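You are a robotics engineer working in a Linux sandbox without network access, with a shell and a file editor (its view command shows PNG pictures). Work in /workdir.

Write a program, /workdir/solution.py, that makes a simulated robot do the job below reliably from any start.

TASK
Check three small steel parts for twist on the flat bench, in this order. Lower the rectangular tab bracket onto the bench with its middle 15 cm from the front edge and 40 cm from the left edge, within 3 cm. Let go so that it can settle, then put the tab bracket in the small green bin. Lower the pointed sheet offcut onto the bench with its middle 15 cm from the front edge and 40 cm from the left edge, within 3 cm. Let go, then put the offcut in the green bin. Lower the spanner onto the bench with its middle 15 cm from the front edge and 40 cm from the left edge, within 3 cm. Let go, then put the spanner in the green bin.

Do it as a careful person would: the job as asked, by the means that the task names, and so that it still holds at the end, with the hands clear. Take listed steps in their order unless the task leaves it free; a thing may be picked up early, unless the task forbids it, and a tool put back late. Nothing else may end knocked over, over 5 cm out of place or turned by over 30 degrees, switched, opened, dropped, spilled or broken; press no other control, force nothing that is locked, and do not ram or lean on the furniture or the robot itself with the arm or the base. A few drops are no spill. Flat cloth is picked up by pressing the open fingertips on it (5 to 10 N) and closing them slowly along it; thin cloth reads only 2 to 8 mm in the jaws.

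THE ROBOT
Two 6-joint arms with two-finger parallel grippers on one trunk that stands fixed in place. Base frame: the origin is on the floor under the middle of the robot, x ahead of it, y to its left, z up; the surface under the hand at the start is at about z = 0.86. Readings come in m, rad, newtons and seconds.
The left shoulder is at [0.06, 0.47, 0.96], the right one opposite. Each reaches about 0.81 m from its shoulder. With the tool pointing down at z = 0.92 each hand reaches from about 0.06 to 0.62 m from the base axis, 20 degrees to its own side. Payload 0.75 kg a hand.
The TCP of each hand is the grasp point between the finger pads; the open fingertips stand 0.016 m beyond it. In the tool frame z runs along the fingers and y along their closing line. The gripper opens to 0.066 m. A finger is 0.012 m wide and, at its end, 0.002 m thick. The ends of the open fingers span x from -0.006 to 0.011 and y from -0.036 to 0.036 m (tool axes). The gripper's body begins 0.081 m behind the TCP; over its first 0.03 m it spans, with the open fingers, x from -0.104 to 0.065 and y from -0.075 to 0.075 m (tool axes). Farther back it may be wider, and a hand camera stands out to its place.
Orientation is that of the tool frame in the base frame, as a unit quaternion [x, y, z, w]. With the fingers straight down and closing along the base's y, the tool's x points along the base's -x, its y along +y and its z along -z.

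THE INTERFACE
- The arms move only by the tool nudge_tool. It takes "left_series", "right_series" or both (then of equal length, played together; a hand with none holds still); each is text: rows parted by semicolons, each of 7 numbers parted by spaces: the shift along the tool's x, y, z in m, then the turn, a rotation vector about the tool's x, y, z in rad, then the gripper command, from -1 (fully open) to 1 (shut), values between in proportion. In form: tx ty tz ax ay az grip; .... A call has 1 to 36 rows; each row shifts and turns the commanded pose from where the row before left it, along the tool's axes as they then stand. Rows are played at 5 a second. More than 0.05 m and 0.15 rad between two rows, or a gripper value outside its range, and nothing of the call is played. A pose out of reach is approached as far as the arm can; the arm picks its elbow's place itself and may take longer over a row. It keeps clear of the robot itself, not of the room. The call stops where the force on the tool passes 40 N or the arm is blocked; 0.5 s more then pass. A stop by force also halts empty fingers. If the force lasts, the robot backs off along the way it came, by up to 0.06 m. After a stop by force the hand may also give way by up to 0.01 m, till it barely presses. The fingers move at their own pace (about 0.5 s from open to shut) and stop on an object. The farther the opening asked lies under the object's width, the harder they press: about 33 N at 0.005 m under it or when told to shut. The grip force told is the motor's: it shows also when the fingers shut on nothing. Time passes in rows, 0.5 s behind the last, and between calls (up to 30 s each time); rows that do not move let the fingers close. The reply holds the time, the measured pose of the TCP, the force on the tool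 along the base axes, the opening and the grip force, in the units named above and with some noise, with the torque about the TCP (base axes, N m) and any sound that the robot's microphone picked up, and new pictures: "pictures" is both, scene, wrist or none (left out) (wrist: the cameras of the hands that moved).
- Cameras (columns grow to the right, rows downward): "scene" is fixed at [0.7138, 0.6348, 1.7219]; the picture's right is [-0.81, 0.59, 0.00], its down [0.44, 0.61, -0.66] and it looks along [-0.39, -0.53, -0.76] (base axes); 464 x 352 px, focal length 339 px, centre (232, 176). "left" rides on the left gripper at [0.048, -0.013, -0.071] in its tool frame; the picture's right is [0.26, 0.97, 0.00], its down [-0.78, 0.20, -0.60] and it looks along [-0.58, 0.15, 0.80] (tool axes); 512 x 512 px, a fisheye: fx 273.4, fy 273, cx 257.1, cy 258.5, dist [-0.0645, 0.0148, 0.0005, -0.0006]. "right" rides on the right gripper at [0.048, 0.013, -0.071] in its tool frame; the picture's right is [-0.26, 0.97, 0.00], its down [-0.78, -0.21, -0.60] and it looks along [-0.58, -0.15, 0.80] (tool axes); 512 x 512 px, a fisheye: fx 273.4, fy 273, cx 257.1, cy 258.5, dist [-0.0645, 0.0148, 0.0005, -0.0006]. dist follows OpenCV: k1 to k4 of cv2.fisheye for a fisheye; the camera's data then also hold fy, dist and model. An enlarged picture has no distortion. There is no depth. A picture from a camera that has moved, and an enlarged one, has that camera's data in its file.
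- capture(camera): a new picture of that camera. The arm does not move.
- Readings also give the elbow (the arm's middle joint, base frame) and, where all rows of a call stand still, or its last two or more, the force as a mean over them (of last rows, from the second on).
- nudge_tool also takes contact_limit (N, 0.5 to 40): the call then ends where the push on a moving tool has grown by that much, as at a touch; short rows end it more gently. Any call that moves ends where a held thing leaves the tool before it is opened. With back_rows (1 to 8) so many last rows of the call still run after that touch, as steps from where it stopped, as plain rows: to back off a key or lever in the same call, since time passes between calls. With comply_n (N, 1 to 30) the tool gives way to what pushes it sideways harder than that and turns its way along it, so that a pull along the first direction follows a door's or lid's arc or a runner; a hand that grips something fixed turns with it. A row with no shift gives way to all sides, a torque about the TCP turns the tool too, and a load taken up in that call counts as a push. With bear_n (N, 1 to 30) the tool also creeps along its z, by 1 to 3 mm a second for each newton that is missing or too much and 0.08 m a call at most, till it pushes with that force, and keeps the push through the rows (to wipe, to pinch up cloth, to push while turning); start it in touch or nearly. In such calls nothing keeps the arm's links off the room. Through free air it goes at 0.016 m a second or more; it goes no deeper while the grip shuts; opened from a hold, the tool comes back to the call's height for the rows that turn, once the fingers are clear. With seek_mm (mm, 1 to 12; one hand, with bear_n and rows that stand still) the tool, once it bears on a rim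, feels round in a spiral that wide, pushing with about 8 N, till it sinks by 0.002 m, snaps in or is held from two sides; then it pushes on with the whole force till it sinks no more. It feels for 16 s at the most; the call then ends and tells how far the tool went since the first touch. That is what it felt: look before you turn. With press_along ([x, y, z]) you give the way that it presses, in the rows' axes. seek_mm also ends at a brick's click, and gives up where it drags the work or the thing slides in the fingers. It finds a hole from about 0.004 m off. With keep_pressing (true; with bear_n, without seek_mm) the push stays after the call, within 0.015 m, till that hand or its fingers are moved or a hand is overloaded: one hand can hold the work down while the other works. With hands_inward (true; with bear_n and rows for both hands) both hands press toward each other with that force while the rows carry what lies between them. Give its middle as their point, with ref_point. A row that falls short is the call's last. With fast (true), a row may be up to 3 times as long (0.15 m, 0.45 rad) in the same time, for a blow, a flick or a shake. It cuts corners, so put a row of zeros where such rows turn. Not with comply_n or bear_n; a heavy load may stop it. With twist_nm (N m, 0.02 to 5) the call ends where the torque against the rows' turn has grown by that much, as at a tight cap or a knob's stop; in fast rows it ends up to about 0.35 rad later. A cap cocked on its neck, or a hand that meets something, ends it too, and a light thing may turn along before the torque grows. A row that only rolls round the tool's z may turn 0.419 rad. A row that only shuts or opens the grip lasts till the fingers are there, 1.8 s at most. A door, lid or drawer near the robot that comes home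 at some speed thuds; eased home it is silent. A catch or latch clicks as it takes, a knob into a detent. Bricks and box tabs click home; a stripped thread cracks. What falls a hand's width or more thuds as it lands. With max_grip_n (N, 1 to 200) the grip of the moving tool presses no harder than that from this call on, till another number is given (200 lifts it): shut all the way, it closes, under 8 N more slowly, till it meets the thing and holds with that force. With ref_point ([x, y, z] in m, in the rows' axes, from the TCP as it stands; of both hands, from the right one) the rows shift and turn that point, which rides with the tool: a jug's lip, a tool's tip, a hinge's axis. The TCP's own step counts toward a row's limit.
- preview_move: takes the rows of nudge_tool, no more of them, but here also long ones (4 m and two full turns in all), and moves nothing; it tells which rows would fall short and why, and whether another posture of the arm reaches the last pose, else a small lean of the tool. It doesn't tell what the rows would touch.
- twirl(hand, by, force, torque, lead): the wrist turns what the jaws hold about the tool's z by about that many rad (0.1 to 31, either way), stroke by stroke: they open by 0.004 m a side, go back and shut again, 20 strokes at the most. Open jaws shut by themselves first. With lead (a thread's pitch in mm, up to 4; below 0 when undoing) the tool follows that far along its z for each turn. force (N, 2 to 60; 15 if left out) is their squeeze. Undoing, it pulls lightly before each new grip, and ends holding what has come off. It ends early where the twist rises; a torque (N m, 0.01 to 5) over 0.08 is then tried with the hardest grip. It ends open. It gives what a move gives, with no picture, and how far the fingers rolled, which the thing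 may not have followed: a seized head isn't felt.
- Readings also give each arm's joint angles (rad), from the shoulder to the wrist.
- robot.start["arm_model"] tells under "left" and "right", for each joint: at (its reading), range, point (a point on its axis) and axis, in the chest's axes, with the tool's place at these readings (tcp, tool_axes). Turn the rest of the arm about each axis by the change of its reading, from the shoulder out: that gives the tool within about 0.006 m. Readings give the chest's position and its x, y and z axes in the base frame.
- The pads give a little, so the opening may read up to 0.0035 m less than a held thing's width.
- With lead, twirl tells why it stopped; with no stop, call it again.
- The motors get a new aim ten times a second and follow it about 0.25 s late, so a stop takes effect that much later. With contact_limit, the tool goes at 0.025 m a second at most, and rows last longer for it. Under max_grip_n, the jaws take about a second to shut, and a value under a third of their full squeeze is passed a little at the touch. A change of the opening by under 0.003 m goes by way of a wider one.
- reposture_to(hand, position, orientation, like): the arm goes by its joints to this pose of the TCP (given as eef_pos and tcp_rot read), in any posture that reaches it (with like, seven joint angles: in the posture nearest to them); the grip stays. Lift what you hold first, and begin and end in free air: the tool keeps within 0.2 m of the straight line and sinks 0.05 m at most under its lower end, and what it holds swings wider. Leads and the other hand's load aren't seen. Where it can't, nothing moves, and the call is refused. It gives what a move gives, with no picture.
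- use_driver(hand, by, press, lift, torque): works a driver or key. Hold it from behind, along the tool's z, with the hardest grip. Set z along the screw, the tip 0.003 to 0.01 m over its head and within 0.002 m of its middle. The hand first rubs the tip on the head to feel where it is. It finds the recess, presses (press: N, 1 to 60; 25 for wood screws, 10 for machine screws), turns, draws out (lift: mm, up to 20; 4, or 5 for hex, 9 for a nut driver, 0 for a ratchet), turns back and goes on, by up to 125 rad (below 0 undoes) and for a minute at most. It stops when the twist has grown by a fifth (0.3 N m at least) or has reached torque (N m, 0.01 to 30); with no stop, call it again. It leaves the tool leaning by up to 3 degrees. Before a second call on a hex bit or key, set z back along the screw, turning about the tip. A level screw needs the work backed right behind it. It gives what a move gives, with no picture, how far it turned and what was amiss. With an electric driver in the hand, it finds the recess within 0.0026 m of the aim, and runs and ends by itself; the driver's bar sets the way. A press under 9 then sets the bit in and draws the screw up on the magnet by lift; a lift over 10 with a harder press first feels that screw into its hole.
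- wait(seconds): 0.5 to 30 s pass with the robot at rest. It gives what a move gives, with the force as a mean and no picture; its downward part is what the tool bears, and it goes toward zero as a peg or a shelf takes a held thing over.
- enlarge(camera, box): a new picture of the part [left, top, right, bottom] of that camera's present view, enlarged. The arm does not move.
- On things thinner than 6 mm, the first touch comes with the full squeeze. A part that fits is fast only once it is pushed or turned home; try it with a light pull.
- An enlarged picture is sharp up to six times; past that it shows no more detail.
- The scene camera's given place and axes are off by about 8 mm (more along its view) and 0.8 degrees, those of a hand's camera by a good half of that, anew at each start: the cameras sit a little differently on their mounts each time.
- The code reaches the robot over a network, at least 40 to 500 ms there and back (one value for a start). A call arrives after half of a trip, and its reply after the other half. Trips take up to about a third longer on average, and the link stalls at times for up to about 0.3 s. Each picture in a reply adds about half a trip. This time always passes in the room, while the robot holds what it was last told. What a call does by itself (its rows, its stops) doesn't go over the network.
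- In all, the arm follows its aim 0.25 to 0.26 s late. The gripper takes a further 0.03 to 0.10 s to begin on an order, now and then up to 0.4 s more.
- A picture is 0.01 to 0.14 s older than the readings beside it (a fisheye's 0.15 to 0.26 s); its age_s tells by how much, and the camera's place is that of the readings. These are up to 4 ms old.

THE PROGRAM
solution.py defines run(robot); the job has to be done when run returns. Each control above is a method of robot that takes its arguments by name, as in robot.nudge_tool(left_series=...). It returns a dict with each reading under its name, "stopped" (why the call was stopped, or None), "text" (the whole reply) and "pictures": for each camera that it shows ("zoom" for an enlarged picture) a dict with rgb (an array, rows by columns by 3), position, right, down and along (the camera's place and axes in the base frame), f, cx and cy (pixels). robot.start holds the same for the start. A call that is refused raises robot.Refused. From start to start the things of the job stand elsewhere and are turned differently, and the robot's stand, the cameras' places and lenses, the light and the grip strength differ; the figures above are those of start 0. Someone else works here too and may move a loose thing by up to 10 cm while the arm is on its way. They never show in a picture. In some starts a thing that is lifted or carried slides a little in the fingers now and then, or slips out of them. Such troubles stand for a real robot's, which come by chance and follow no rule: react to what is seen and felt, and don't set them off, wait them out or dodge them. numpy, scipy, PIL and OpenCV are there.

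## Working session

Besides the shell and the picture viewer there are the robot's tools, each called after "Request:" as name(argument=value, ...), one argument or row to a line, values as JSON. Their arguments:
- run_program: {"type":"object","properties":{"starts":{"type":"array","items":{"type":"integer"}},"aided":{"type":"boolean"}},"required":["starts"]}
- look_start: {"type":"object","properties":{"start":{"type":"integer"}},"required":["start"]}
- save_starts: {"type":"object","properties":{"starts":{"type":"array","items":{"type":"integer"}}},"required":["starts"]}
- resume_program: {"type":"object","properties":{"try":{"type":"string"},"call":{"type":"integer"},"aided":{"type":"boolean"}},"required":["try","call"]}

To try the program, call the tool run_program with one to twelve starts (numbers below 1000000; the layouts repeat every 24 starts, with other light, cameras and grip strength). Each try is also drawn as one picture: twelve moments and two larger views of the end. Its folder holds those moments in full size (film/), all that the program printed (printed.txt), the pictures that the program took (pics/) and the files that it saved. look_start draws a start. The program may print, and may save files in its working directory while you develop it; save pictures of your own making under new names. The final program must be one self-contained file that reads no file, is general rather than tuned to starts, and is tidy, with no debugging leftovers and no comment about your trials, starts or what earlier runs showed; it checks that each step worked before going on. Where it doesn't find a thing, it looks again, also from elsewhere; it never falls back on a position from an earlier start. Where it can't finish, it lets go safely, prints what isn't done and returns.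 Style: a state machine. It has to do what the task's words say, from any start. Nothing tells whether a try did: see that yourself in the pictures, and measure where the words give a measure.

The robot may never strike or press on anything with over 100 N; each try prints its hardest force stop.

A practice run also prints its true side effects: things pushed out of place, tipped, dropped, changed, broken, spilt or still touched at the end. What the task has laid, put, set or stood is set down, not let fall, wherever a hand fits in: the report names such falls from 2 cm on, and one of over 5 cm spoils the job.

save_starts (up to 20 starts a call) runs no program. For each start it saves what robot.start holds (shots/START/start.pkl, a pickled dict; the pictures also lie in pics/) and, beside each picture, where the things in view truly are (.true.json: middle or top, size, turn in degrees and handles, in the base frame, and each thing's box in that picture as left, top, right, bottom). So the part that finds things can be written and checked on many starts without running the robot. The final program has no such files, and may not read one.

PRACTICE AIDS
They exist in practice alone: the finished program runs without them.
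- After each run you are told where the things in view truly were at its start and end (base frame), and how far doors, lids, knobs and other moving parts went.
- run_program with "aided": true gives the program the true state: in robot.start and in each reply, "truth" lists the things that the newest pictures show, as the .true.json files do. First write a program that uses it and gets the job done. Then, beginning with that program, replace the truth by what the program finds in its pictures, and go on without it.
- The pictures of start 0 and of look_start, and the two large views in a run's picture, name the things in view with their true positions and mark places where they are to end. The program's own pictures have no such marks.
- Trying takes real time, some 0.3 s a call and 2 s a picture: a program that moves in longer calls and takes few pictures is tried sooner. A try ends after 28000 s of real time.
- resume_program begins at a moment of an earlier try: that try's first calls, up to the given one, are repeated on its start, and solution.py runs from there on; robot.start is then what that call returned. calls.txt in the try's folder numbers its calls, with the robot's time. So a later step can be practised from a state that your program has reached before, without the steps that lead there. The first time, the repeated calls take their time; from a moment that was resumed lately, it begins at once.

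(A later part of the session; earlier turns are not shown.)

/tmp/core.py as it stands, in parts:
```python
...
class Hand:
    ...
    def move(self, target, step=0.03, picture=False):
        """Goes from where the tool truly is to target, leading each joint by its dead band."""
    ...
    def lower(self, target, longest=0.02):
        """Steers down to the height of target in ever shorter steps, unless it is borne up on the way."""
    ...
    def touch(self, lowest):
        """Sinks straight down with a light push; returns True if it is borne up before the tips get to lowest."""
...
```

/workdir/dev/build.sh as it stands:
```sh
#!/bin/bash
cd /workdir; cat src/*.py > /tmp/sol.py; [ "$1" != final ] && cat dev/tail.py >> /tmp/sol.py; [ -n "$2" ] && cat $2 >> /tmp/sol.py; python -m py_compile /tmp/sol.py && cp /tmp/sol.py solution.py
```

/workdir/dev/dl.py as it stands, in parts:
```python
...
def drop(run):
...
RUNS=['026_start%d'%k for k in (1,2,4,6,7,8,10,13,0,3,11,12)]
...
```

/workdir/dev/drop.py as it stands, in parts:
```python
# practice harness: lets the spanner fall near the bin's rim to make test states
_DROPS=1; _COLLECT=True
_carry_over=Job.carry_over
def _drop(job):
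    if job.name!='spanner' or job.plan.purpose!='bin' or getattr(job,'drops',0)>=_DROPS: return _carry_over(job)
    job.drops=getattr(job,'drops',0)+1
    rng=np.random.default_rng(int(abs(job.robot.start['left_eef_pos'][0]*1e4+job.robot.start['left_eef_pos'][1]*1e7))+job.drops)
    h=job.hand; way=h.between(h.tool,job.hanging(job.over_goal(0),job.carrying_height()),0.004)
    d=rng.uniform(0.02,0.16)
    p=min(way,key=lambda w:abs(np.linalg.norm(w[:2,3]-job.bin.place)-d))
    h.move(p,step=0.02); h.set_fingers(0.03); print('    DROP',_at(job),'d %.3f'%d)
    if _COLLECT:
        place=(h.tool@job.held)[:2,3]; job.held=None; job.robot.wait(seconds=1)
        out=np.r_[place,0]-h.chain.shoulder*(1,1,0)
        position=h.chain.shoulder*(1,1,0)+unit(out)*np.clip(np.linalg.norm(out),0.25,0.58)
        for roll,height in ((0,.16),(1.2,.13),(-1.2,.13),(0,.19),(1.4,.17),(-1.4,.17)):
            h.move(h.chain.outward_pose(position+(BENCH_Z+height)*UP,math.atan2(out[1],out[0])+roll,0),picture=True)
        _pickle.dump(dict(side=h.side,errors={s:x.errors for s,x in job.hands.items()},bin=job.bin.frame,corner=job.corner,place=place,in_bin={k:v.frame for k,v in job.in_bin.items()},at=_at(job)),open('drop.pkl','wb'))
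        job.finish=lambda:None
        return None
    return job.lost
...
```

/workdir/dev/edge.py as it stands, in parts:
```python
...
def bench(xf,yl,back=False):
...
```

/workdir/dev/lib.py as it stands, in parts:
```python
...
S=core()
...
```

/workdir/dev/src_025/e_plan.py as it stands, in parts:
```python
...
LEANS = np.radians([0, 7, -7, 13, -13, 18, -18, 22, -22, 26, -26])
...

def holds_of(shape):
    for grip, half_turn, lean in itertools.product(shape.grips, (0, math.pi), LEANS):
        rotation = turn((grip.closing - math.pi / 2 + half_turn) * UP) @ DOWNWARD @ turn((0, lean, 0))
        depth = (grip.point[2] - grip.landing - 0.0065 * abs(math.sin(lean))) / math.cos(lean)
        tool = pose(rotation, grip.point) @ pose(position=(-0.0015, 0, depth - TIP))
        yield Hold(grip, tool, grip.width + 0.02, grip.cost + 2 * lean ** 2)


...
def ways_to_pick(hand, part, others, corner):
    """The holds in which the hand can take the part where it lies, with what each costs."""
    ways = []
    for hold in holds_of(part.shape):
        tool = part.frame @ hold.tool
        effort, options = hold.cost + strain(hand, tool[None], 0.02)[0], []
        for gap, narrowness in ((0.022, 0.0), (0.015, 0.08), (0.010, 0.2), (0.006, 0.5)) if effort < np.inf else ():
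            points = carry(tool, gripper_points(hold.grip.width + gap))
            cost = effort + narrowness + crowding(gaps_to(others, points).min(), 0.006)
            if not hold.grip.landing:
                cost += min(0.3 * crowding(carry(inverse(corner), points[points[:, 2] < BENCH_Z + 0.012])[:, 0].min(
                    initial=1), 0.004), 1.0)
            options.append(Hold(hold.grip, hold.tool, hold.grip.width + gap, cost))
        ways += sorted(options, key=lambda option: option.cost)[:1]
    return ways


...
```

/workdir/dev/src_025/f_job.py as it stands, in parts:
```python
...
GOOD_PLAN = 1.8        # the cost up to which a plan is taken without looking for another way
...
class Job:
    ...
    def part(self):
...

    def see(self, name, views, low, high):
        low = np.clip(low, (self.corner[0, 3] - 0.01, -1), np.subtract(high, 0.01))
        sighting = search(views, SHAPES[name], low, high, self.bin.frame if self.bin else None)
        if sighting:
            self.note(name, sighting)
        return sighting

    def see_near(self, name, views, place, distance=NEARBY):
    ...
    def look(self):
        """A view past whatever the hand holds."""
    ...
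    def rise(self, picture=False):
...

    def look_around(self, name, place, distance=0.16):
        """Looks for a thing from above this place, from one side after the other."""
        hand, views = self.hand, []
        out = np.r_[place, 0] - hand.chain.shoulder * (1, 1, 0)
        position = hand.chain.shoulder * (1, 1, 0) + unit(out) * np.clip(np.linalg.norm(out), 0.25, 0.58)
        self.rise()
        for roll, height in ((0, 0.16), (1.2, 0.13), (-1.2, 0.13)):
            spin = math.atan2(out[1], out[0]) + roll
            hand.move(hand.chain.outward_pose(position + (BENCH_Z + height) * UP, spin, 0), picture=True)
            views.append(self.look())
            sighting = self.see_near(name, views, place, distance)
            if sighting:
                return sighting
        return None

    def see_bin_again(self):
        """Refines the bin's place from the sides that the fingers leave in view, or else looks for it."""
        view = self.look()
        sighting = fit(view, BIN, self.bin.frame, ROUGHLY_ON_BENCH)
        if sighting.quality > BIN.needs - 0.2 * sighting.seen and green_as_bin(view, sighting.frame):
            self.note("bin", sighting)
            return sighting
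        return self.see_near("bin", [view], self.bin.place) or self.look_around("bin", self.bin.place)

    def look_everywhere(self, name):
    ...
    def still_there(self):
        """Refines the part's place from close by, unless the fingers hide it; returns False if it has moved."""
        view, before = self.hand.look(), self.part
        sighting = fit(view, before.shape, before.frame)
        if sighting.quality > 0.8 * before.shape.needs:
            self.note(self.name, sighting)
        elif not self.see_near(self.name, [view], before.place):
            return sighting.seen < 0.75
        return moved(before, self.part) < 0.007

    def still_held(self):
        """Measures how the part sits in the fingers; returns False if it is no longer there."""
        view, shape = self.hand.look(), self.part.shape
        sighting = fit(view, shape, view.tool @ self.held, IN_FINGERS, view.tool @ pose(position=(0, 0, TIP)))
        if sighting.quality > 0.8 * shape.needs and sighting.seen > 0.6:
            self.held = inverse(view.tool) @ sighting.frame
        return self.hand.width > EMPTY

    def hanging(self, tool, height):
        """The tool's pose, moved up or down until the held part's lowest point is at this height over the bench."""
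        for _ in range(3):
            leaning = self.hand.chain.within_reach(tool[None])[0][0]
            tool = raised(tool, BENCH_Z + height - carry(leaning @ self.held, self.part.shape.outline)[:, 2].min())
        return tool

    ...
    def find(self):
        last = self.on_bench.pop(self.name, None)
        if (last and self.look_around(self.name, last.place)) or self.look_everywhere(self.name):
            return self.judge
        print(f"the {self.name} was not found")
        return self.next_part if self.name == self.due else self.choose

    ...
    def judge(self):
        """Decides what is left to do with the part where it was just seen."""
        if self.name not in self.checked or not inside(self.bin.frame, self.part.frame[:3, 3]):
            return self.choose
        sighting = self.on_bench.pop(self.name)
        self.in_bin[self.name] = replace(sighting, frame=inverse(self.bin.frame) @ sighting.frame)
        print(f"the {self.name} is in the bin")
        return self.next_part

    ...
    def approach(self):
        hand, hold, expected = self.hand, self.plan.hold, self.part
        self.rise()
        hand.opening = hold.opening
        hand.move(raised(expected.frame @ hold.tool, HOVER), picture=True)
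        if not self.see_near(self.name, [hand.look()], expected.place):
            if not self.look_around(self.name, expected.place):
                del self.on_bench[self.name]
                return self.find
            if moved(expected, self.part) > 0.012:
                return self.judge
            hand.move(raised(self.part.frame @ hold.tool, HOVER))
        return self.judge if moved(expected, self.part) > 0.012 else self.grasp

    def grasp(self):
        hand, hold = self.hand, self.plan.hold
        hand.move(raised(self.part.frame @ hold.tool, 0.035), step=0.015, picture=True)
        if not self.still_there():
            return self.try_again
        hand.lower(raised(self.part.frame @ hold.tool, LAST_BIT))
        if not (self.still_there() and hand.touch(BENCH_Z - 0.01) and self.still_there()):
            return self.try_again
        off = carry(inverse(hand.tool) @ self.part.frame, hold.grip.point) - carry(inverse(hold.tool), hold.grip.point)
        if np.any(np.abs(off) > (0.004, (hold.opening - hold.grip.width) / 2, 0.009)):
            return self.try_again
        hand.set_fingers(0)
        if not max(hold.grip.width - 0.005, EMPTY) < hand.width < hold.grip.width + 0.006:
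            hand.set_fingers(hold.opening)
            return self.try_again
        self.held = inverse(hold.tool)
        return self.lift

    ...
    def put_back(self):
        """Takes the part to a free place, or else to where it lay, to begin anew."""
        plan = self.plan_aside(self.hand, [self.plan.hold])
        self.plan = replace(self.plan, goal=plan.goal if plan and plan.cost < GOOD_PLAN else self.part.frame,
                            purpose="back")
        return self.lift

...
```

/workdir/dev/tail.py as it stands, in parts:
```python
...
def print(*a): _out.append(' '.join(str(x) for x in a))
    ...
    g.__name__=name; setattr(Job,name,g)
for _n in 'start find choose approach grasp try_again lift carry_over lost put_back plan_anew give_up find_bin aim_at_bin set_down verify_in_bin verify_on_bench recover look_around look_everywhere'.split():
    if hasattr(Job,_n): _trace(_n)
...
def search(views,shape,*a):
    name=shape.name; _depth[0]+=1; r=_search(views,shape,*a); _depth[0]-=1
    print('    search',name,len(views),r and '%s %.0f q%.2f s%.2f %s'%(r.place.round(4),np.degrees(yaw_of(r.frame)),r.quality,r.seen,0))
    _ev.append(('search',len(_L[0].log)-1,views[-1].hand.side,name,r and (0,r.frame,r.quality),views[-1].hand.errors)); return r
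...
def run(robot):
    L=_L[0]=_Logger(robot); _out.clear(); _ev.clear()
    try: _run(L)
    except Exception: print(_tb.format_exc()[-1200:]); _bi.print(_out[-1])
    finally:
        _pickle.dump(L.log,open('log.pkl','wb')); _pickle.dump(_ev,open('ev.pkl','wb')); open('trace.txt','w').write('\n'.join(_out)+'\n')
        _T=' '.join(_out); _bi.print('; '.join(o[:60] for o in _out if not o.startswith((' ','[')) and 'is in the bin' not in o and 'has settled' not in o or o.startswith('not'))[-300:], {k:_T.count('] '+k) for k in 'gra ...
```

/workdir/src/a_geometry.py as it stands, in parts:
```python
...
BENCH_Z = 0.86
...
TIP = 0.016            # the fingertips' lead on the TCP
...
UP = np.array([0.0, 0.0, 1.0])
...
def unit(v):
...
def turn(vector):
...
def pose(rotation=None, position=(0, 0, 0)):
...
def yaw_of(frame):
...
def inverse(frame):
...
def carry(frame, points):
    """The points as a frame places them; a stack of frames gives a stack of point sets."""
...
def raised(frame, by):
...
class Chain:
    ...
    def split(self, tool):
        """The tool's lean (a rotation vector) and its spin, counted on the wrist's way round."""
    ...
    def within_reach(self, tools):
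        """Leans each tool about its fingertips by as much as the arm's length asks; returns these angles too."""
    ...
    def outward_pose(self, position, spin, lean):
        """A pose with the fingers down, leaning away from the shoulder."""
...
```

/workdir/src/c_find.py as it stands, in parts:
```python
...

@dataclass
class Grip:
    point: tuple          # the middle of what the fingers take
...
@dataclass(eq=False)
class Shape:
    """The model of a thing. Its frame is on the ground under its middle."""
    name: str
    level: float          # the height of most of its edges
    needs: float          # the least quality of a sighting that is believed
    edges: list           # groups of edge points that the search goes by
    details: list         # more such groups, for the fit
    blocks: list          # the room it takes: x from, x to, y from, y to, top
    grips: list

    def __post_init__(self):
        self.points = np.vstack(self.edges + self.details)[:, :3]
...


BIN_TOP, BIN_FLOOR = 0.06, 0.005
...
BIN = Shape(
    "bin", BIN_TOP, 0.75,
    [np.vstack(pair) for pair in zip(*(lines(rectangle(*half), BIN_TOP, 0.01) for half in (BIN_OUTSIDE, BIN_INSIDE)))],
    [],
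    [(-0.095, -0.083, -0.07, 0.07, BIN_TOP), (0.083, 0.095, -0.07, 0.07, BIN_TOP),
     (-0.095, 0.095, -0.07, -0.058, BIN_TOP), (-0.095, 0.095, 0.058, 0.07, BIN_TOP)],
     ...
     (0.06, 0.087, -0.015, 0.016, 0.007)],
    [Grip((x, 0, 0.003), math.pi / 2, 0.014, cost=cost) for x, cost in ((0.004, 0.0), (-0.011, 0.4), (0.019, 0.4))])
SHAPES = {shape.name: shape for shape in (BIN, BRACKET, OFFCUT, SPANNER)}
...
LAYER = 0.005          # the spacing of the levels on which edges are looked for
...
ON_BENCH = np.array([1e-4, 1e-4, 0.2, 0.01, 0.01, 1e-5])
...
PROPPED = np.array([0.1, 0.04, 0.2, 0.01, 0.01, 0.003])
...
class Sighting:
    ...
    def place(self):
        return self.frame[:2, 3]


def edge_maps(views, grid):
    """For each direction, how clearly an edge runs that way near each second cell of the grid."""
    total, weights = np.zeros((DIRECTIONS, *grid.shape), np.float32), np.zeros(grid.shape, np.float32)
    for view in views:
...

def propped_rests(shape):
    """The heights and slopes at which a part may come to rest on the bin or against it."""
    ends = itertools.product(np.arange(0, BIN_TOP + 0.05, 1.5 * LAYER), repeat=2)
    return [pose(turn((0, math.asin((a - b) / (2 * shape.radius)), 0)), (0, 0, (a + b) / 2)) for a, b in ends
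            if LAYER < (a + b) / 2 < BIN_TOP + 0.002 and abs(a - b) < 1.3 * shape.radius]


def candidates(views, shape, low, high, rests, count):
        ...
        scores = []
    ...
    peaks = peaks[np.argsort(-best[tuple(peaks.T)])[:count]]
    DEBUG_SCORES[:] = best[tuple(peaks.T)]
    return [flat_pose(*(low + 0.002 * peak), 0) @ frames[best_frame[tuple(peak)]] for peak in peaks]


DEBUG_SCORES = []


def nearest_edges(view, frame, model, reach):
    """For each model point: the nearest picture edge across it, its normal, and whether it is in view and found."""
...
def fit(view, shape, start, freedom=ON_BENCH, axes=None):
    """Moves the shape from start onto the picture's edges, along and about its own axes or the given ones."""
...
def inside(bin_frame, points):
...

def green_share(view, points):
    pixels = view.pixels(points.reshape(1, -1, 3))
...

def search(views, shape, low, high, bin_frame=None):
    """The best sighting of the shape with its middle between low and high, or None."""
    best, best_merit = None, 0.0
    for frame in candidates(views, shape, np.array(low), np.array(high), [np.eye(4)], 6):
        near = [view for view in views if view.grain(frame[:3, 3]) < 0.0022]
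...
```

```bash
cd /workdir && python - <<'EOF'
def sub(p,*pairs):
    s=open(p).read()
    for a,b in pairs:
        assert s.count(a)==1,(p,a,s.count(a)); s=s.replace(a,b)
    open(p,'w').write(s)
import glob
def where(t): return [f for f in glob.glob('src/*.py') if t in open(f).read()][0]
sub('src/c_find.py',
 ('    DEBUG_SCORES[:] = best[tuple(peaks.T)]\n',''),('DEBUG_SCORES = []\n\n\n',''),
 ('''def propped_rests(shape):
    """The heights and slopes at which a part may come to rest on the bin or against it."""
    ends = itertools.product(np.arange(0, BIN_TOP + 0.05, 1.5 * LAYER), repeat=2)
    return [pose(turn((0, math.asin((a - b) / (2 * shape.radius)), 0)), (0, 0, (a + b) / 2)) for a, b in ends
            if LAYER < (a + b) / 2 < BIN_TOP + 0.002 and abs(a - b) < 1.3 * shape.radius]
''','''def propped_rests(shape):
    """The heights and slopes at which a long part may come to rest on the bin or against it."""
    ends = itertools.product(np.arange(0, BIN_TOP + 0.05, 1.5 * LAYER), repeat=2)
    return [pose(turn((0, math.asin((a - b) / (2 * shape.radius)), 0)), (0, 0, (a + b) / 2)) for a, b in ends
            if max(a, b) > 0.025 and (a + b) / 2 < BIN_TOP + 0.002]
'''),
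 ('''        return self.frame[:2, 3]
''','''        return self.frame[:2, 3]

    @property
    def propped(self):
        return is_propped(self.frame)
'''),
 ('''@dataclass
class Sighting:''','''def is_propped(frame):
    return frame[2, 3] > BENCH_Z + 1.5 * BIN_FLOOR


@dataclass
class Sighting:'''),
 ('''def search(views, shape, low, high, bin_frame=None):
    """The best sighting of the shape with its middle between low and high, or None."""''',
  '''def search(views, shape, low, high, bin_frame=None, rests=()):
    """The best sighting of the shape, flat or in one of these rests, with its middle between low and high, or None."""'''),
 ('np.array(high), [np.eye(4)], 6)','np.array(high), [np.eye(4), *rests], 6)'),
 ('''        else:
            floor =''','''        elif is_propped(frame):
            middle = carry(raised(frame, shape.level), shape.footprint * (1, 0.4, 0))
            fits = [fit(view, shape, frame, PROPPED) for view in near if green_share(view, middle) < 0.45]
        else:
            floor ='''),
 ('''def green_share(''','''def lies_in(bin_frame, part):
    points = carry(part.frame, part.shape.outline if part.propped else [(0, 0, 0)])
    return inside(bin_frame, points).all() and points[:, 2].max() < BENCH_Z + 0.75 * BIN_TOP


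def green_share('''))
sub(where('class Shape:'),
 ('''    grips: list
''','''    grips: list
    deep_grips: list = ()  # for a part that is long enough to come to rest on the bin
'''),
 ('''for x, cost in ((0.004, 0.0), (-0.011, 0.4), (0.019, 0.4))])''','''for x, cost in ((0.004, 0.0), (-0.011, 0.4), (0.019, 0.4))],
    [Grip((0.004 + x, 0, 0.003), math.pi / 2, 0.014, -0.007, 20 * abs(x)) for x in np.linspace(-0.036, 0.036, 7)])'''))
sub('src/e_plan.py',
 ('''def holds_of(shape):
    for grip, half_turn, lean in itertools.product(shape.grips, (0, math.pi), LEANS):''','''def holds_of(shape, deep=False):
    for grip, half_turn, lean in itertools.product(shape.deep_grips if deep else shape.grips, (0, math.pi), LEANS):'''),
 ('for hold in holds_of(part.shape):','for hold in holds_of(part.shape, part.propped):'))
s=open('src/f_job.py').read()
old=s[s.index('    def look_around('):s.index('    def see_bin_again(')]
sub('src/f_job.py',
 (old,'''    def views_around(self, place):
        """Views from above this place, from one side after the other."""
        hand = self.hand
        out = np.r_[place, 0] - hand.chain.shoulder * (1, 1, 0)
        position = hand.chain.shoulder * (1, 1, 0) + unit(out) * np.clip(np.linalg.norm(out), 0.25, 0.58)
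        self.rise()
        for roll, height in ((0, 0.16), (1.2, 0.13), (-1.2, 0.13)):
            spin = math.atan2(out[1], out[0]) + roll
            hand.move(hand.chain.outward_pose(position + (BENCH_Z + height) * UP, spin, 0), picture=True)
            yield self.look()

    def look_around(self, name, place, distance=0.16):
        views = []
        for view in self.views_around(place):
            views.append(view)
            sighting = self.see_near(name, views, place, distance)
            if sighting:
                return sighting
        return None

    def look_on_bin(self, place):
        """Looks for a long part that was last known near the bin, and so may be propped up on it."""
        shape = SHAPES[self.name]
        if not shape.deep_grips or np.linalg.norm(place - self.bin.place) > BIN.radius + shape.radius:
            return None
        views = list(self.views_around(place))
        self.see_near("bin", views, self.bin.place)
        return self.see(self.name, views, place - 0.1, place + 0.1, propped_rests(shape))

'''),
 ('def see(self, name, views, low, high):','def see(self, name, views, low, high, rests=()):'),
 ('self.bin.frame if self.bin else None)','self.bin.frame if self.bin else None, rests)'),
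 ('''        sighting = fit(view, before.shape, before.frame)
''','''        sighting = fit(view, before.shape, before.frame, PROPPED if before.propped else ON_BENCH)
'''),
 ('''        """The tool's pose, moved up or down until the held part's lowest point is at this height over the bench."""
        for _ in range(3):
            leaning = self.hand.chain.within_reach(tool[None])[0][0]
            tool = raised(tool, BENCH_Z + height - carry(leaning @ self.held, self.part.shape.outline)[:, 2].min())
''','''        """The tool's pose, moved up or down until the held part and the fingertips clear the bench by this height."""
        points = np.vstack([carry(self.held, self.part.shape.outline), (0, 0, TIP)])
        for _ in range(3):
            leaning = self.hand.chain.within_reach(tool[None])[0][0]
            tool = raised(tool, BENCH_Z + height - carry(leaning, points)[:, 2].min())
'''),
 ('''        if (last and self.look_around(self.name, last.place)) or self.look_everywhere(self.name):
''','''        nearby = last and (self.look_on_bin(last.place) or self.look_around(self.name, last.place))
        if nearby or self.look_everywhere(self.name):
'''),
 ('not inside(self.bin.frame, self.part.frame[:3, 3]):','not lies_in(self.bin.frame, self.part):'),
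 ('''        if not self.see_near(self.name, [hand.look()], expected.place):
''','''        if expected.propped:
            return self.grasp if self.still_there() else self.find
        if not self.see_near(self.name, [hand.look()], expected.place):
'''),
 ('''(self.still_there() and hand.touch(BENCH_Z - 0.01) and self.still_there())''','''(self.still_there() and self.come_down() and self.still_there())'''),
 ('''        self.held = inverse(hold.tool)
''','''        self.held = pose(position=off * (1, 0, 1) * self.part.propped) @ inverse(hold.tool)
'''),
 ('''    def still_held(self):''','''    def come_down(self):
        """Goes the last bit to the part: by touch, or by sight if there is nothing under it."""
        if self.part.propped:
            self.hand.lower(self.part.frame @ self.plan.hold.tool)
        return self.part.propped or self.hand.touch(BENCH_Z - 0.01)

    def still_held(self):'''),
 ('''        self.plan = replace(self.plan, goal=plan.goal if plan and plan.cost < GOOD_PLAN else self.part.frame,
                            purpose="back")
''','''        free = plan and (plan.cost < GOOD_PLAN or self.part.propped)
        self.plan = replace(self.plan, goal=plan.goal if free else self.part.frame, purpose="back")
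'''))
sub('dev/drop.py',('_DROPS=1; _COLLECT=True','_DROPS=2; _COLLECT=False'),('d=rng.uniform(0.02,0.16)','d=rng.uniform(0.0,0.17)'))
sub('dev/tail.py',("r and '%s %.0f q%.2f s%.2f %s'%(r.place.round(4),np.degrees(yaw_of(r.frame)),r.quality,r.seen,0)","r and '%s %.0f q%.2f s%.2f p%.0f r%.0f'%(r.frame[:3,3].round(4),np.degrees(yaw_of(r.frame)),r.quality,r.seen,*np.degrees(r.frame[2,:2]))"),
 ("look_around look_everywhere'","look_around look_on_bin look_everywhere'"),("find look_around'.split() if","find look_around look_on_bin'.split() if"))
EOF
dev/build.sh dev dev/drop.py; awk 'length>120' src/*.py; cd dev; cat > p2.py <<'EOF'
from dl import *
import multiprocessing as mp
cv2.setNumThreads(1)
def one(run):
    D,V,T=drop(run); t=T['spanner']; sh=S.SPANNER; o='%s true %s yaw %s tilt %s'%(run,np.array(t['centre']),t['yaw'],t.get('tilt')); p=D['place']
    f=lambda s: s and '%s y%.0f p%.0f q%.2f s%.2f'%(s.frame[:3,3].round(3),np.degrees(S.yaw_of(s.frame)),np.degrees(s.frame[2,0]),s.quality,s.seen)
    s=S.search(V[:3],sh,p-.1,p+.1,D['bin'],S.propped_rests(sh)); o+='\n   all: %s in %s'%(f(s),s and S.lies_in(D['bin'],s))
    o+='\n   flat: %s'%[f(S.search(V[:k],sh,p-.16,p+.16,D['bin'])) for k in (1,2,3)]
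    return o
if __name__=='__main__':
    with mp.Pool(2) as p:
        for o in p.imap(one,RUNS): print(o,flush=True)
EOF
OMP_NUM_THREADS=1 python p2.py
```

```text
026_start1 true [0.428 0.104 0.894] yaw -72.0 tilt 23
   all: [0.431 0.103 0.884] y-73 p18 q0.76 s0.83 in False
   flat: [None, None, None]
026_start2 true [0.427 0.105 0.899] yaw -62.0 tilt 24
   all: [0.429 0.104 0.898] y-62 p25 q0.93 s1.00 in False
   flat: [None, None, None]
026_start4 true [ 0.382 -0.079  0.924] yaw 43.0 tilt 1
   all: [ 0.383 -0.078  0.921] y43 p-1 q0.90 s1.00 in False
   flat: [None, None, None]
026_start6 true [0.377 0.099 0.923] yaw 153.0 tilt 2
   all: [0.38  0.097 0.916] y153 p-2 q0.81 s1.00 in False
   flat: [None, None, None]
026_start7 true [ 0.414 -0.01   0.923] yaw 165.0 tilt 0
   all: [ 0.417 -0.013  0.916] y165 p-2 q0.77 s1.00 in False
   flat: [None, None, None]
026_start8 true [ 0.422 -0.002  0.924] yaw 146.0 tilt 1
   all: [ 0.423 -0.002  0.921] y145 p-4 q0.90 s0.67 in False
   flat: [None, None, None]
026_start10 true [ 0.341 -0.07   0.901] yaw 70.0 tilt 23
   all: [ 0.343 -0.071  0.902] y71 p23 q0.72 s1.00 in False
   flat: [None, None, None]
026_start13 true [ 0.422 -0.002  0.923] yaw -54.0 tilt 2
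   all: [ 0.416 -0.003  0.917] y-55 p0 q0.82 s1.00 in False
   flat: [None, None, None]
026_start0 true [0.404 0.021 0.864] yaw 14.0 tilt 1
   all: [0.403 0.019 0.86 ] y13 p-0 q0.99 s0.67 in False
   flat: ['[0.403 0.02  0.86 ] y14 p-0 q0.74 s1.00', '[0.403 0.02  0.86 ] y13 p-0 q0.83 s1.00', '[0.403 0.019 0.86 ] y13 p-0 q0.99 s0.67']
026_start3 true [0.464 0.088 0.864] yaw -74.0 tilt 1
   all: [0.471 0.087 0.86 ] y-75 p-0 q0.81 s1.00 in False
   flat: ['[0.471 0.087 0.86 ] y-75 p-0 q0.77 s1.00', '[0.471 0.087 0.86 ] y-75 p-0 q0.81 s1.00', '[0.471 0.087 0.86 ] y-75 p-0 q0.81 s1.00']
026_start11 true [0.333 0.089 0.864] yaw 172.0 tilt 1
   all: [0.328 0.09  0.86 ] y171 p0 q0.77 s1.00 in False
   flat: [None, '[0.329 0.09  0.86 ] y171 p0 q0.69 s1.00', '[0.328 0.09  0.86 ] y171 p0 q0.77 s1.00']
026_start12 true [0.411 0.098 0.864] yaw 157.0 tilt 179
   all: [0.412 0.098 0.86 ] y157 p-0 q0.66 s1.00 in False
   flat: [None, '[0.412 0.098 0.86 ] y157 p-0 q0.67 s1.00', '[0.412 0.098 0.86 ] y157 p-0 q0.66 s1.00']
```

```bash
cd /workdir && ls runs | tail -3 && dev/build.sh dev dev/drop.py && wc -l solution.py && diff <(cat dev/src_025/*.py) <(cat src/*.py) | grep -c '^[<>]'; grep -n "_DROPS=\|d=rng" solution.py
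```

```text
026_start6
026_start7
026_start8
1539 solution.py
122
1519:_DROPS=2; _COLLECT=False
1526:    d=rng.uniform(0.0,0.17)
```

Request:
run_program(
  starts=[0,1,2,3,4,6,7,8,10,11,12,13],
  aided=true,
)

```text
start 0: the program ran to its end; ended at 732 s after 350 calls; force stops 0; side effects: none; picture: runs/027_start0/film.png
truly, at the start (base frame, m): steel tab bracket middle [0.365, 0.232, 0.871], turned -90.0 degrees; steel work bench middle [0.65, -0.6, 0.43], turned -90.0 degrees; small green bin middle [0.449, -0.111, 0.89], turned -169.0 degrees; steel offcut middle [0.352, 0.123, 0.866], turned -90.0 degrees; spanner middle [0.396, 0.441, 0.864], turned -90.0 degrees
truly, at the end (base frame, m): steel tab bracket middle [0.455, -0.087, 0.876], turned 10.0 degrees; steel work bench middle [0.65, -0.6, 0.43], turned -90.0 degrees; small green bin middle [0.447, -0.111, 0.89], turned -169.0 degrees; steel offcut middle [0.418, -0.151, 0.871], turned -170.0 degrees; spanner middle [0.448, -0.112, 0.87], turned 160.0 degrees
truly, parts that move: part sensor plunger slides from 0 (shut) to 6 (open) mm: -0 at the start, -0 to -0 on the way, -0 at the end
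the spanner slipped out of the fingers; the spanner slipped out of the fingers {'grasp': 13, 'try_again': 1, 'lost': 2, 'find': 2, 'look_around': 1, 'look_on_bin': 2}

start 1: the program ran to its end; ended at 604 s after 224 calls; force stops 0; side effects: spanner was let fall 3 cm into its place; picture: runs/027_start1/film.png
truly, at the start (base frame, m): steel tab bracket middle [0.337, 0.334, 0.871], turned -90.0 degrees; steel work bench middle [0.65, -0.6, 0.43], turned -90.0 degrees; small green bin middle [0.417, -0.07, 0.89], turned -86.0 degrees; steel offcut middle [0.348, 0.11, 0.866], turned -90.0 degrees; spanner middle [0.303, 0.484, 0.864], turned -90.0 degrees; steel cross member middle [0.698, 0.51, 0.879], turned -2.0 degrees
truly, at the end (base frame, m): steel tab bracket middle [0.43, -0.09, 0.876], turned -179.0 degrees; steel work bench middle [0.65, -0.6, 0.43], turned -90.0 degrees; small green bin middle [0.416, -0.068, 0.89], turned -86.0 degrees; steel offcut middle [0.433, -0.071, 0.873], turned -89.0 degrees; spanner middle [0.442, 0.001, 0.913], turned -83.0 degrees; part sensor plunger middle [0.628, -0.55, 0.905], slid to -0.0 (shut 0.0, open 0.006)
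truly, parts that move: part sensor plunger slides from 0 (shut) to 6 (open) mm: -0 at the start, -0 to -0 on the way, -0 at the end
the spanner slipped out of the fingers; the spanner slipped out of the fingers; the spanner was not found; not done: the spanner is not in the bin {'grasp': 8, 'try_again': 1, 'lost': 2, 'find': 2, 'look_around': 1, 'look_on_bin': 2}

start 2: the program ran to its end; ended at 540 s after 214 calls; force stops 0; side effects: spanner was dropped, not set down; spanner was let fall 8 cm into its place; picture: runs/027_start2/film.png
truly, at the start (base frame, m): steel tab bracket middle [0.401, 0.362, 0.871], turned -90.0 degrees; steel work bench middle [0.65, -0.55, 0.43], turned -90.0 degrees; small green bin middle [0.422, -0.044, 0.89], turned 100.0 degrees; steel offcut middle [0.371, 0.151, 0.866], turned -90.0 degrees; spanner middle [0.508, 0.511, 0.864], turned -90.0 degrees
truly, at the end (base frame, m): steel tab bracket middle [0.437, -0.075, 0.876], turned 175.0 degrees; steel work bench middle [0.65, -0.55, 0.43], turned -90.0 degrees; small green bin middle [0.422, -0.044, 0.89], turned 100.0 degrees; steel offcut middle [0.433, -0.04, 0.873], turned -87.0 degrees; spanner middle [0.434, 0.012, 0.907], turned -67.0 degrees
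truly, parts that move: part sensor plunger slides from 0 (shut) to 6 (open) mm: -0 at the start, -0 to -0 on the way, -0 at the end
the spanner slipped out of the fingers; the spanner slipped out of the fingers; the spanner was not found; not done: the spanner is not in the bin {'grasp': 7, 'lost': 2, 'find': 2, 'look_around': 2, 'look_on_bin': 2}

start 3: the program ran to its end; ended at 561 s after 273 calls; force stops 0; side effects: none; picture: runs/027_start3/film.png
truly, at the start (base frame, m): steel tab bracket middle [0.413, 0.293, 0.871], turned -90.0 degrees; steel work bench middle [0.7, -0.6, 0.43], turned -90.0 degrees; small green bin middle [0.433, -0.058, 0.89], turned -25.0 degrees; steel offcut middle [0.403, 0.123, 0.866], turned -90.0 degrees; spanner middle [0.481, 0.442, 0.864], turned -90.0 degrees
truly, at the end (base frame, m): steel tab bracket middle [0.421, -0.051, 0.876], turned -118.0 degrees; steel work bench middle [0.7, -0.6, 0.43], turned -90.0 degrees; small green bin middle [0.434, -0.062, 0.89], turned -27.0 degrees; steel offcut middle [0.463, -0.091, 0.871], turned -117.0 degrees; spanner middle [0.434, -0.06, 0.87], turned -57.0 degrees
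a move was cut short: stopped in row 1 (left hand): the held; the spanner slipped out of the fingers; the spanner slipped out of the fingers; the spanner slipped out of the fingers {'grasp': 10, 'lost': 3, 'recover': 1, 'find': 3, 'look_around': 3, 'look_on_bin': 3}

start 4: the program ran to its end; ended at 504 s after 234 calls; force stops 0; side effects: spanner was dropped, not set down; spanner was let fall 8 cm into its place; picture: runs/027_start4/film.png
truly, at the start (base frame, m): steel tab bracket middle [0.343, 0.25, 0.871], turned -90.0 degrees; steel work bench middle [0.65, -0.6, 0.43], turned -90.0 degrees; small green bin middle [0.391, -0.095, 0.89], turned 71.0 degrees; steel offcut middle [0.355, 0.148, 0.866], turned -90.0 degrees; spanner middle [0.467, 0.387, 0.864], turned -90.0 degrees
truly, at the end (base frame, m): steel tab bracket middle [0.405, -0.089, 0.876], turned 161.0 degrees; steel work bench middle [0.65, -0.6, 0.43], turned -90.0 degrees; small green bin middle [0.388, -0.097, 0.89], turned 71.0 degrees; steel offcut middle [0.376, -0.146, 0.871], turned -167.0 degrees; spanner middle [0.387, -0.098, 0.87], turned 40.0 degrees
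truly, parts that move: part sensor plunger slides from 0 (shut) to 6 (open) mm: -0 at the start, -0 to -0 on the way, -0 at the end
a move was cut short: stopped in row 11 (left hand): the hel; the spanner slipped out of the fingers; a move was cut short: stopped in row 11 (right hand): the he; the spanner slipped out of the fingers; the spanner slipped out of the fingers {'grasp': 9, 'lost': 3, 'recover': 2, 'find': 3, 'look_around': 1, 'look_on_bin': 3}

start 6: the program ran to its end; ended at 718 s after 264 calls; force stops 0; side effects: spanner was dropped, not set down; spanner was let fall 8 cm into its place; picture: runs/027_start6/film.png
truly, at the start (base frame, m): steel tab bracket middle [0.279, 0.402, 0.871], turned -90.0 degrees; steel work bench middle [0.6, -0.55, 0.43], turned -90.0 degrees; small green bin middle [0.364, 0.009, 0.89], turned -67.0 degrees; steel offcut middle [0.274, 0.256, 0.866], turned -90.0 degrees; spanner middle [0.391, 0.407, 0.864], turned -90.0 degrees; steel cross member middle [0.672, 0.56, 0.879], turned -2.0 degrees
truly, at the end (base frame, m): steel tab bracket middle [0.386, 0.044, 0.876], turned -67.0 degrees; steel work bench middle [0.6, -0.55, 0.43], turned -90.0 degrees; small green bin middle [0.365, 0.009, 0.89], turned -67.0 degrees; steel offcut middle [0.319, 0.015, 0.871], turned 93.0 degrees; spanner middle [0.369, 0.051, 0.9], turned -106.0 degrees; part sensor plunger middle [0.578, -0.5, 0.905], slid to -0.0 (shut 0.0, open 0.006)
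truly, parts that move: part sensor plunger slides from 0 (shut) to 6 (open) mm: -0 at the start, -0 to -0 on the way, -0 at the end; red jig clamp arm turns from -3 (shut) to 91 (open) degrees: 88 at the start, 88 to 88 on the way, 88 at the end; red jig clamp turns from 0 (shut) to 88 (open) degrees: 88 at the start, 88 to 88 on the way, 88 at the end; yellow jig clamp arm turns from -3 (shut) to 91 (open) degrees: 88 at the start, 88 to 88 on the way, 88 at the end; yellow jig clamp turns from 0 (shut) to 88 (open) degrees: 88 at the start, 88 to 88 on the way, 88 at the end
the spanner slipped out of the fingers; the spanner slipped out of the fingers; the spanner was not found; not done: the spanner is not in the bin {'grasp': 7, 'lost': 2, 'find': 4, 'look_around': 3, 'look_on_bin': 2}

start 7: the program ran to its end; ended at 625 s after 281 calls; force stops 0; side effects: none; picture: runs/027_start7/film.png
truly, at the start (base frame, m): steel tab bracket middle [0.46, 0.327, 0.871], turned -90.0 degrees; steel work bench middle [0.65, -0.6, 0.43], turned -90.0 degrees; small green bin middle [0.396, -0.085, 0.89], turned 91.0 degrees; steel offcut middle [0.422, 0.068, 0.866], turned -90.0 degrees; spanner middle [0.442, 0.495, 0.864], turned -90.0 degrees; part sensor plunger middle [0.628, -0.55, 0.905], slid to -0.0 (shut 0.0, open 0.006)
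truly, at the end (base frame, m): steel tab bracket middle [0.393, -0.085, 0.876], turned 75.0 degrees; steel work bench middle [0.65, -0.6, 0.43], turned -90.0 degrees; small green bin middle [0.378, -0.094, 0.89], turned 81.0 degrees; steel offcut middle [0.386, -0.103, 0.873], turned -32.0 degrees; spanner middle [0.379, -0.096, 0.873], turned 112.0 degrees; part sensor plunger middle [0.628, -0.55, 0.905], slid to -0.0 (shut 0.0, open 0.006)
truly, parts that move: part sensor plunger slides from 0 (shut) to 6 (open) mm: -0 at the start, -0 to -0 on the way, -0 at the end
the spanner slipped out of the fingers; the spanner slipped out of the fingers {'grasp': 10, 'try_again': 1, 'lost': 2, 'plan_anew': 1, 'find': 2, 'look_around': 3, 'look_on_bin': 2}

start 8: the program ran to its end; ended at 392 s after 179 calls; force stops 0; side effects: spanner was dropped, not set down; spanner was let fall 9 cm into its place; picture: runs/027_start8/film.png
truly, at the start (base frame, m): steel tab bracket middle [0.479, 0.328, 0.871], turned -90.0 degrees; steel work bench middle [0.7, -0.6, 0.43], turned -90.0 degrees; small green bin middle [0.414, -0.027, 0.89], turned 98.0 degrees; steel offcut middle [0.357, 0.151, 0.866], turned -90.0 degrees; spanner middle [0.401, 0.274, 0.864], turned -90.0 degrees
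truly, at the end (base frame, m): steel tab bracket middle [0.427, -0.057, 0.876], turned 173.0 degrees; steel work bench middle [0.7, -0.6, 0.43], turned -90.0 degrees; small green bin middle [0.414, -0.027, 0.89], turned 98.0 degrees; steel offcut middle [0.449, -0.022, 0.873], turned -83.0 degrees; spanner middle [0.416, -0.029, 0.872], turned 129.0 degrees
the spanner slipped out of the fingers {'grasp': 6, 'lost': 1, 'find': 1, 'look_around': 2, 'look_on_bin': 1}

start 10: the program ran to its end; ended at 586 s after 212 calls; force stops 0; side effects: spanner was dropped, not set down; spanner was let fall 6 cm into its place; picture: runs/027_start10/film.png
truly, at the start (base frame, m): steel tab bracket middle [0.295, 0.26, 0.871], turned -90.0 degrees; steel work bench middle [0.6, -0.6, 0.43], turned -90.0 degrees; small green bin middle [0.345, -0.114, 0.89], turned 117.0 degrees; steel offcut middle [0.374, 0.071, 0.866], turned -90.0 degrees; spanner middle [0.302, 0.5, 0.864], turned -90.0 degrees; steel cross member middle [0.656, 0.51, 0.879], turned -2.0 degrees
truly, at the end (base frame, m): steel tab bracket middle [0.344, -0.081, 0.876], turned -155.0 degrees; steel work bench middle [0.6, -0.6, 0.43], turned -90.0 degrees; small green bin middle [0.347, -0.111, 0.89], turned 117.0 degrees; steel offcut middle [0.367, -0.157, 0.871], turned -125.0 degrees; spanner middle [0.348, -0.091, 0.899], turned 78.0 degrees; steel cross member middle [0.656, 0.51, 0.879], turned -2.0 degrees
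truly, parts that move: part sensor plunger slides from 0 (shut) to 6 (open) mm: -0 at the start, -0 to -0 on the way, -0 at the end; red jig clamp arm turns from -3 (shut) to 91 (open) degrees: 88 at the start, 88 to 88 on the way, 88 at the end
the spanner slipped out of the fingers; the spanner was not found; not done: the spanner is not in the bin {'grasp': 6, 'lost': 1, 'find': 2, 'look_around': 2, 'look_on_bin': 1}

start 11: the program ran to its end; ended at 613 s after 262 calls; force stops 1, the hardest at 40 N; side effects: none; picture: runs/027_start11/film.png
truly, at the start (base frame, m): steel tab bracket middle [0.257, 0.341, 0.871], turned -90.0 degrees; steel work bench middle [0.6, -0.6, 0.43], turned -90.0 degrees; small green bin middle [0.305, -0.032, 0.89], turned 96.0 degrees; steel offcut middle [0.297, 0.203, 0.866], turned -90.0 degrees; spanner middle [0.322, 0.348, 0.864], turned -90.0 degrees
truly, at the end (base frame, m): steel tab bracket middle [0.332, -0.023, 0.876], turned -88.0 degrees; steel work bench middle [0.6, -0.6, 0.43], turned -90.0 degrees; small green bin middle [0.298, -0.052, 0.89], turned 89.0 degrees; steel offcut middle [0.266, -0.015, 0.871], turned 89.0 degrees; spanner middle [0.297, -0.053, 0.87], turned 59.0 degrees; part sensor plunger middle [0.578, -0.55, 0.905], slid to -0.0 (shut 0.0, open 0.006); steel cross member middle [0.644, 0.51, 0.879], turned -2.0 degrees
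truly, parts that move: part sensor plunger slides from 0 (shut) to 6 (open) mm: -0 at the start, -0 to -0 on the way, -0 at the end
the spanner slipped out of the fingers; a move was cut short: stopped in row 2 (left hand): the forc; the spanner slipped out of the fingers {'grasp': 11, 'try_again': 2, 'lost': 2, 'plan_anew': 1, 'recover': 1, 'find': 3, 'look_around': 2, 'look_on_bin': 3}

start 12: the program ran to its end; ended at 797 s after 335 calls; force stops 0; side effects: none; picture: runs/027_start12/film.png
truly, at the start (base frame, m): steel tab bracket middle [0.321, 0.292, 0.871], turned -90.0 degrees; steel work bench middle [0.65, -0.6, 0.43], turned -90.0 degrees; small green bin middle [0.41, -0.04, 0.89], turned -32.0 degrees; steel offcut middle [0.343, 0.174, 0.866], turned -90.0 degrees; spanner middle [0.395, 0.532, 0.864], turned -90.0 degrees
truly, at the end (base frame, m): steel tab bracket middle [0.415, -0.058, 0.876], turned 151.0 degrees; steel work bench middle [0.65, -0.6, 0.43], turned -90.0 degrees; small green bin middle [0.418, -0.088, 0.89], turned -19.0 degrees; steel offcut middle [0.475, -0.062, 0.871], turned -39.0 degrees; spanner middle [0.416, -0.093, 0.882], turned 134.0 degrees
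truly, parts that move: part sensor plunger slides from 0 (shut) to 6 (open) mm: -0 at the start, -0 to -0 on the way, -0 at the end
the spanner slipped out of the fingers; the spanner slipped out of the fingers {'grasp': 12, 'try_again': 1, 'lost': 2, 'put_back': 1, 'find': 4, 'look_around': 6, 'look_on_bin': 3}

start 13: the program ran to its end; ended at 565 s after 244 calls; force stops 0; side effects: spanner was dropped, not set down; spanner was let fall 7 cm into its place; picture: runs/027_start13/film.png
truly, at the start (base frame, m): steel tab bracket middle [0.318, 0.275, 0.871], turned -90.0 degrees; steel work bench middle [0.65, -0.6, 0.43], turned -90.0 degrees; small green bin middle [0.413, -0.072, 0.89], turned -12.0 degrees; steel offcut middle [0.35, 0.122, 0.866], turned -90.0 degrees; spanner middle [0.361, 0.29, 0.864], turned -90.0 degrees
truly, at the end (base frame, m): steel tab bracket middle [0.45, -0.09, 0.876], turned -147.0 degrees; steel work bench middle [0.65, -0.6, 0.43], turned -90.0 degrees; small green bin middle [0.414, -0.072, 0.89], turned -12.0 degrees; steel offcut middle [0.411, -0.047, 0.871], turned -10.0 degrees; spanner middle [0.413, -0.072, 0.873], turned 19.0 degrees
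truly, parts that move: part sensor plunger slides from 0 (shut) to 6 (open) mm: -0 at the start, -0 to -0 on the way, -0 at the end
the spanner slipped out of the fingers; the spanner slipped out of the fingers {'grasp': 10, 'try_again': 2, 'lost': 2, 'find': 2, 'look_around': 1, 'look_on_bin': 2}
```

```bash
cd /workdir/runs; for k in 1 2 6 10; do echo "== $k"; awk '/DROP/{f=1} f' 027_start$k/trace.txt | grep -v "^    lower\|^    touch" | cut -c1-150 | head -42; done
```

```text
== 1
    DROP 163 d 0.169
[163] lost spanner l
the spanner slipped out of the fingers
[164] find spanner l
[164] look_on_bin spanner l
    search bin 3 None
    search spanner 3 [0.4323 0.1031 0.86  ] -137 q0.60 s1.00 p-0 r-0
[167] choose spanner l
    plan left bin cost 1.38 grip (0.004, 0, 0.003) lean 13 open 0.036 goal [ 0.423 -0.068] 125 cpu 0.9
[167] approach spanner l
    search spanner 1 [0.4321 0.1043 0.86  ] -137 q0.67 s1.00 p0 r-0
[168] grasp spanner l
    fit spanner q0.13 s1.00 [ 0.  -0.   1.7  1.3  0.9  0. ]
    search spanner 1 [0.4922 0.161  0.86  ] -138 q0.62 s1.00 p-0 r0
[169] try_again spanner l
[171] choose spanner l
    plan left bin cost 1.62 grip (0.004, 0, 0.003) lean 18 open 0.036 goal [ 0.418 -0.067] -55 cpu 0.2
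[171] approach spanner l
    search spanner 1 [0.4928 0.1632 0.86  ] -137 q0.59 s1.00 p0 r-0
[172] grasp spanner l
    fit spanner q0.80 s1.00 [ 0.  -0.  -0.9 -0.2 -1.1 -0. ]
    fit spanner q0.81 s1.00 [ 0.  -0.  -0.1 -0.1 -0.1 -0. ]
    fit spanner q0.82 s0.83 [ 0.  -0.  -0.1 -0.2 -0.2 -0. ]
[183] lift spanner l
    in hand q0.83 s0.67 0.0125 30.5 [ 0.   0.4  0.2  0.   0.2 -0.4] h 90
    DROP 187 d 0.086
[187] lost spanner l
the spanner slipped out of the fingers
[188] find spanner l
[188] look_on_bin spanner l
    search bin 3 [ 0.4206 -0.0683  0.8596] 94 q0.96 s0.75 p-0 r0
    search spanner 3 None
[191] look_around spanner l
    search spanner 1 None
    search spanner 2 None
    search spanner 3 None
[194] look_everywhere spanner l
    search spanner 7 None
    cal 255 [-1.4  0.2 -0.   3.7  1.   0.7 -0.1  0.   0.  -2.4 -2.7 -7.3]
    search spanner 6 None
    search spanner 7 None
    search spanner 6 None
== 2
    DROP 159 d 0.117
[159] lost spanner l
the spanner slipped out of the fingers
[160] find spanner l
[160] look_on_bin spanner l
    search bin 3 None
    search spanner 3 [0.4317 0.1033 0.8915] -62 q0.82 s1.00 p23 r-3
[163] choose spanner l
    plan left bin cost 1.76 grip (np.float64(0.004), 0, 0.003) lean 13 open 0.036 goal [ 0.424 -0.044] -49 cpu 0.2
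[163] approach spanner l
    fit spanner q0.95 s0.67 [-3.3 -1.1 -0.5  0.2 -2.8  1.5]
[164] grasp spanner l
    fit spanner q0.86 s0.67 [-1.8  2.6 -1.6 -0.5  0.3  1. ]
    fit spanner q0.74 s0.67 [-3.9  8.9 -5.5 -1.3 -0.1 -0.2]
    fit spanner q0.81 s0.67 [ 3.2 -9.8  6.7  1.2 -1.8 -0.1]
[173] lift spanner l
    in hand q0.48 s0.67 0.0103 33.2 [-0.   0.5 -0.5 -2.7  0.5  0.8] h 126
    DROP 177 d 0.070
[177] lost spanner l
the spanner slipped out of the fingers
[178] find spanner l
[178] look_on_bin spanner l
    search bin 3 [ 0.4254 -0.0447  0.8609] -80 q0.97 s1.00 p0 r0
    search spanner 3 None
[181] look_around spanner l
    search spanner 1 None
    search spanner 2 None
    search spanner 3 None
[184] look_everywhere spanner l
    search spanner 7 None
    cal 180 [ 0.7  0.   0.2 -1.9 -1.8 -0.1 -0.3  0.   0.  -0.  -3.9 -7.4]
    search spanner 6 None
    search spanner 7 None
    search spanner 6 None
the spanner was not found
not done: the spanner is not in the bin
== 6
    DROP 163 d 0.090
[163] lost spanner l
the spanner slipped out of the fingers
[164] find spanner l
[164] look_on_bin spanner l
    search bin 3 [0.3681 0.0068 0.8597] 113 q0.92 s0.75 p-0 r-0
    search spanner 3 [0.3674 0.0569 0.8971] -111 q0.68 s1.00 p-23 r-3
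[167] choose spanner l
    plan left bin cost 1.10 grip (np.float64(0.004), 0, 0.003) lean 7 open 0.036 goal [0.369 0.008] -98 cpu 0.3
[167] approach spanner l
    fit spanner q0.70 s1.00 [-0.8 -1.1 -0.7  0.4 -1.5 -1.2]
[168] grasp spanner l
    fit spanner q0.71 s1.00 [-0.5 -1.  -0.7  0.1  0.6 -0.7]
    fit spanner q0.66 s0.83 [ 0.6  0.2 -0.4 -0.1  0.1 -0.3]
    fit spanner q0.67 s0.67 [-0.9 -1.  -0.1  0.4 -0.   0.6]
[177] lift spanner l
    in hand q0.61 s0.50 0.0128 30.3 [ 0.   0.   0.   0.6  0.  -0.2] h 111
    DROP 181 d 0.170
[181] lost spanner l
the spanner slipped out of the fingers
[182] find spanner l
[182] look_on_bin spanner l
    search bin 3 [0.3678 0.008  0.8591] 113 q0.95 s1.00 p0 r0
    search spanner 3 None
[185] look_around spanner l
    search spanner 1 None
    search spanner 2 None
    search spanner 3 None
[188] look_everywhere spanner l
    search spanner 7 [ 0.2426 -0.0721  0.86  ] 91 q0.70 s0.67 p-0 r-0
[195] choose spanner l
    plan left bin cost 1.70 grip (0.004, 0, 0.003) lean 7 open 0.036 goal [0.367 0.007] 82 cpu 0.2
[195] approach spanner l
    search spanner 1 None
[196] look_around spanner l
    search spanner 1 None
    search spanner 2 None
    search spanner 3 None
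[201] find spanner l
[201] look_everywhere spanner l
    search spanner 7 None
    cal 243 [ 0.3 -0.2  0.1 -0.9 -1.2 -2.6 -0.2  0.2  0.1 -1.1 -1.2 -2.5]
== 10
    DROP 167 d 0.024
[167] lost spanner l
the spanner slipped out of the fingers
[168] find spanner l
[168] look_on_bin spanner l
    search bin 3 [ 0.3508 -0.1124  0.861 ] 117 q0.91 s1.00 p0 r0
    search spanner 3 [ 0.3528 -0.0915  0.8977] 79 q0.92 s0.67 p20 r-5
[171] choose spanner l
    cal 583 [  0.8  -0.2   0.1  -2.1  -1.1  -1.3   0.1   0.2   0.1   0.8  -2.3 -10.8]
    search bin 6 [ 0.3499 -0.1137  0.8595] -63 q0.95 s1.00 p-0 r0
    search spanner 6 [ 0.3529 -0.0879  0.865 ] 77 q0.60 s1.00 p0 r0
    plan right bin cost 0.42 grip (np.float64(-0.008), 0, 0.003) lean 7 open 0.036 goal [ 0.35  -0.114] 86 cpu 8.9
[178] choose spanner r
    plan right bin cost 2.73 grip (0.004, 0, 0.003) lean 7 open 0.036 goal [ 0.351 -0.112] -94 cpu 2.0
[178] approach spanner r
    search spanner 1 None
[179] look_around spanner r
    search spanner 1 None
    search spanner 2 None
    search spanner 3 None
[182] find spanner r
[182] look_everywhere spanner r
    search spanner 6 None
    search spanner 7 None
    search spanner 6 None
    search spanner 7 None
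the spanner was not found
not done: the spanner is not in the bin
```

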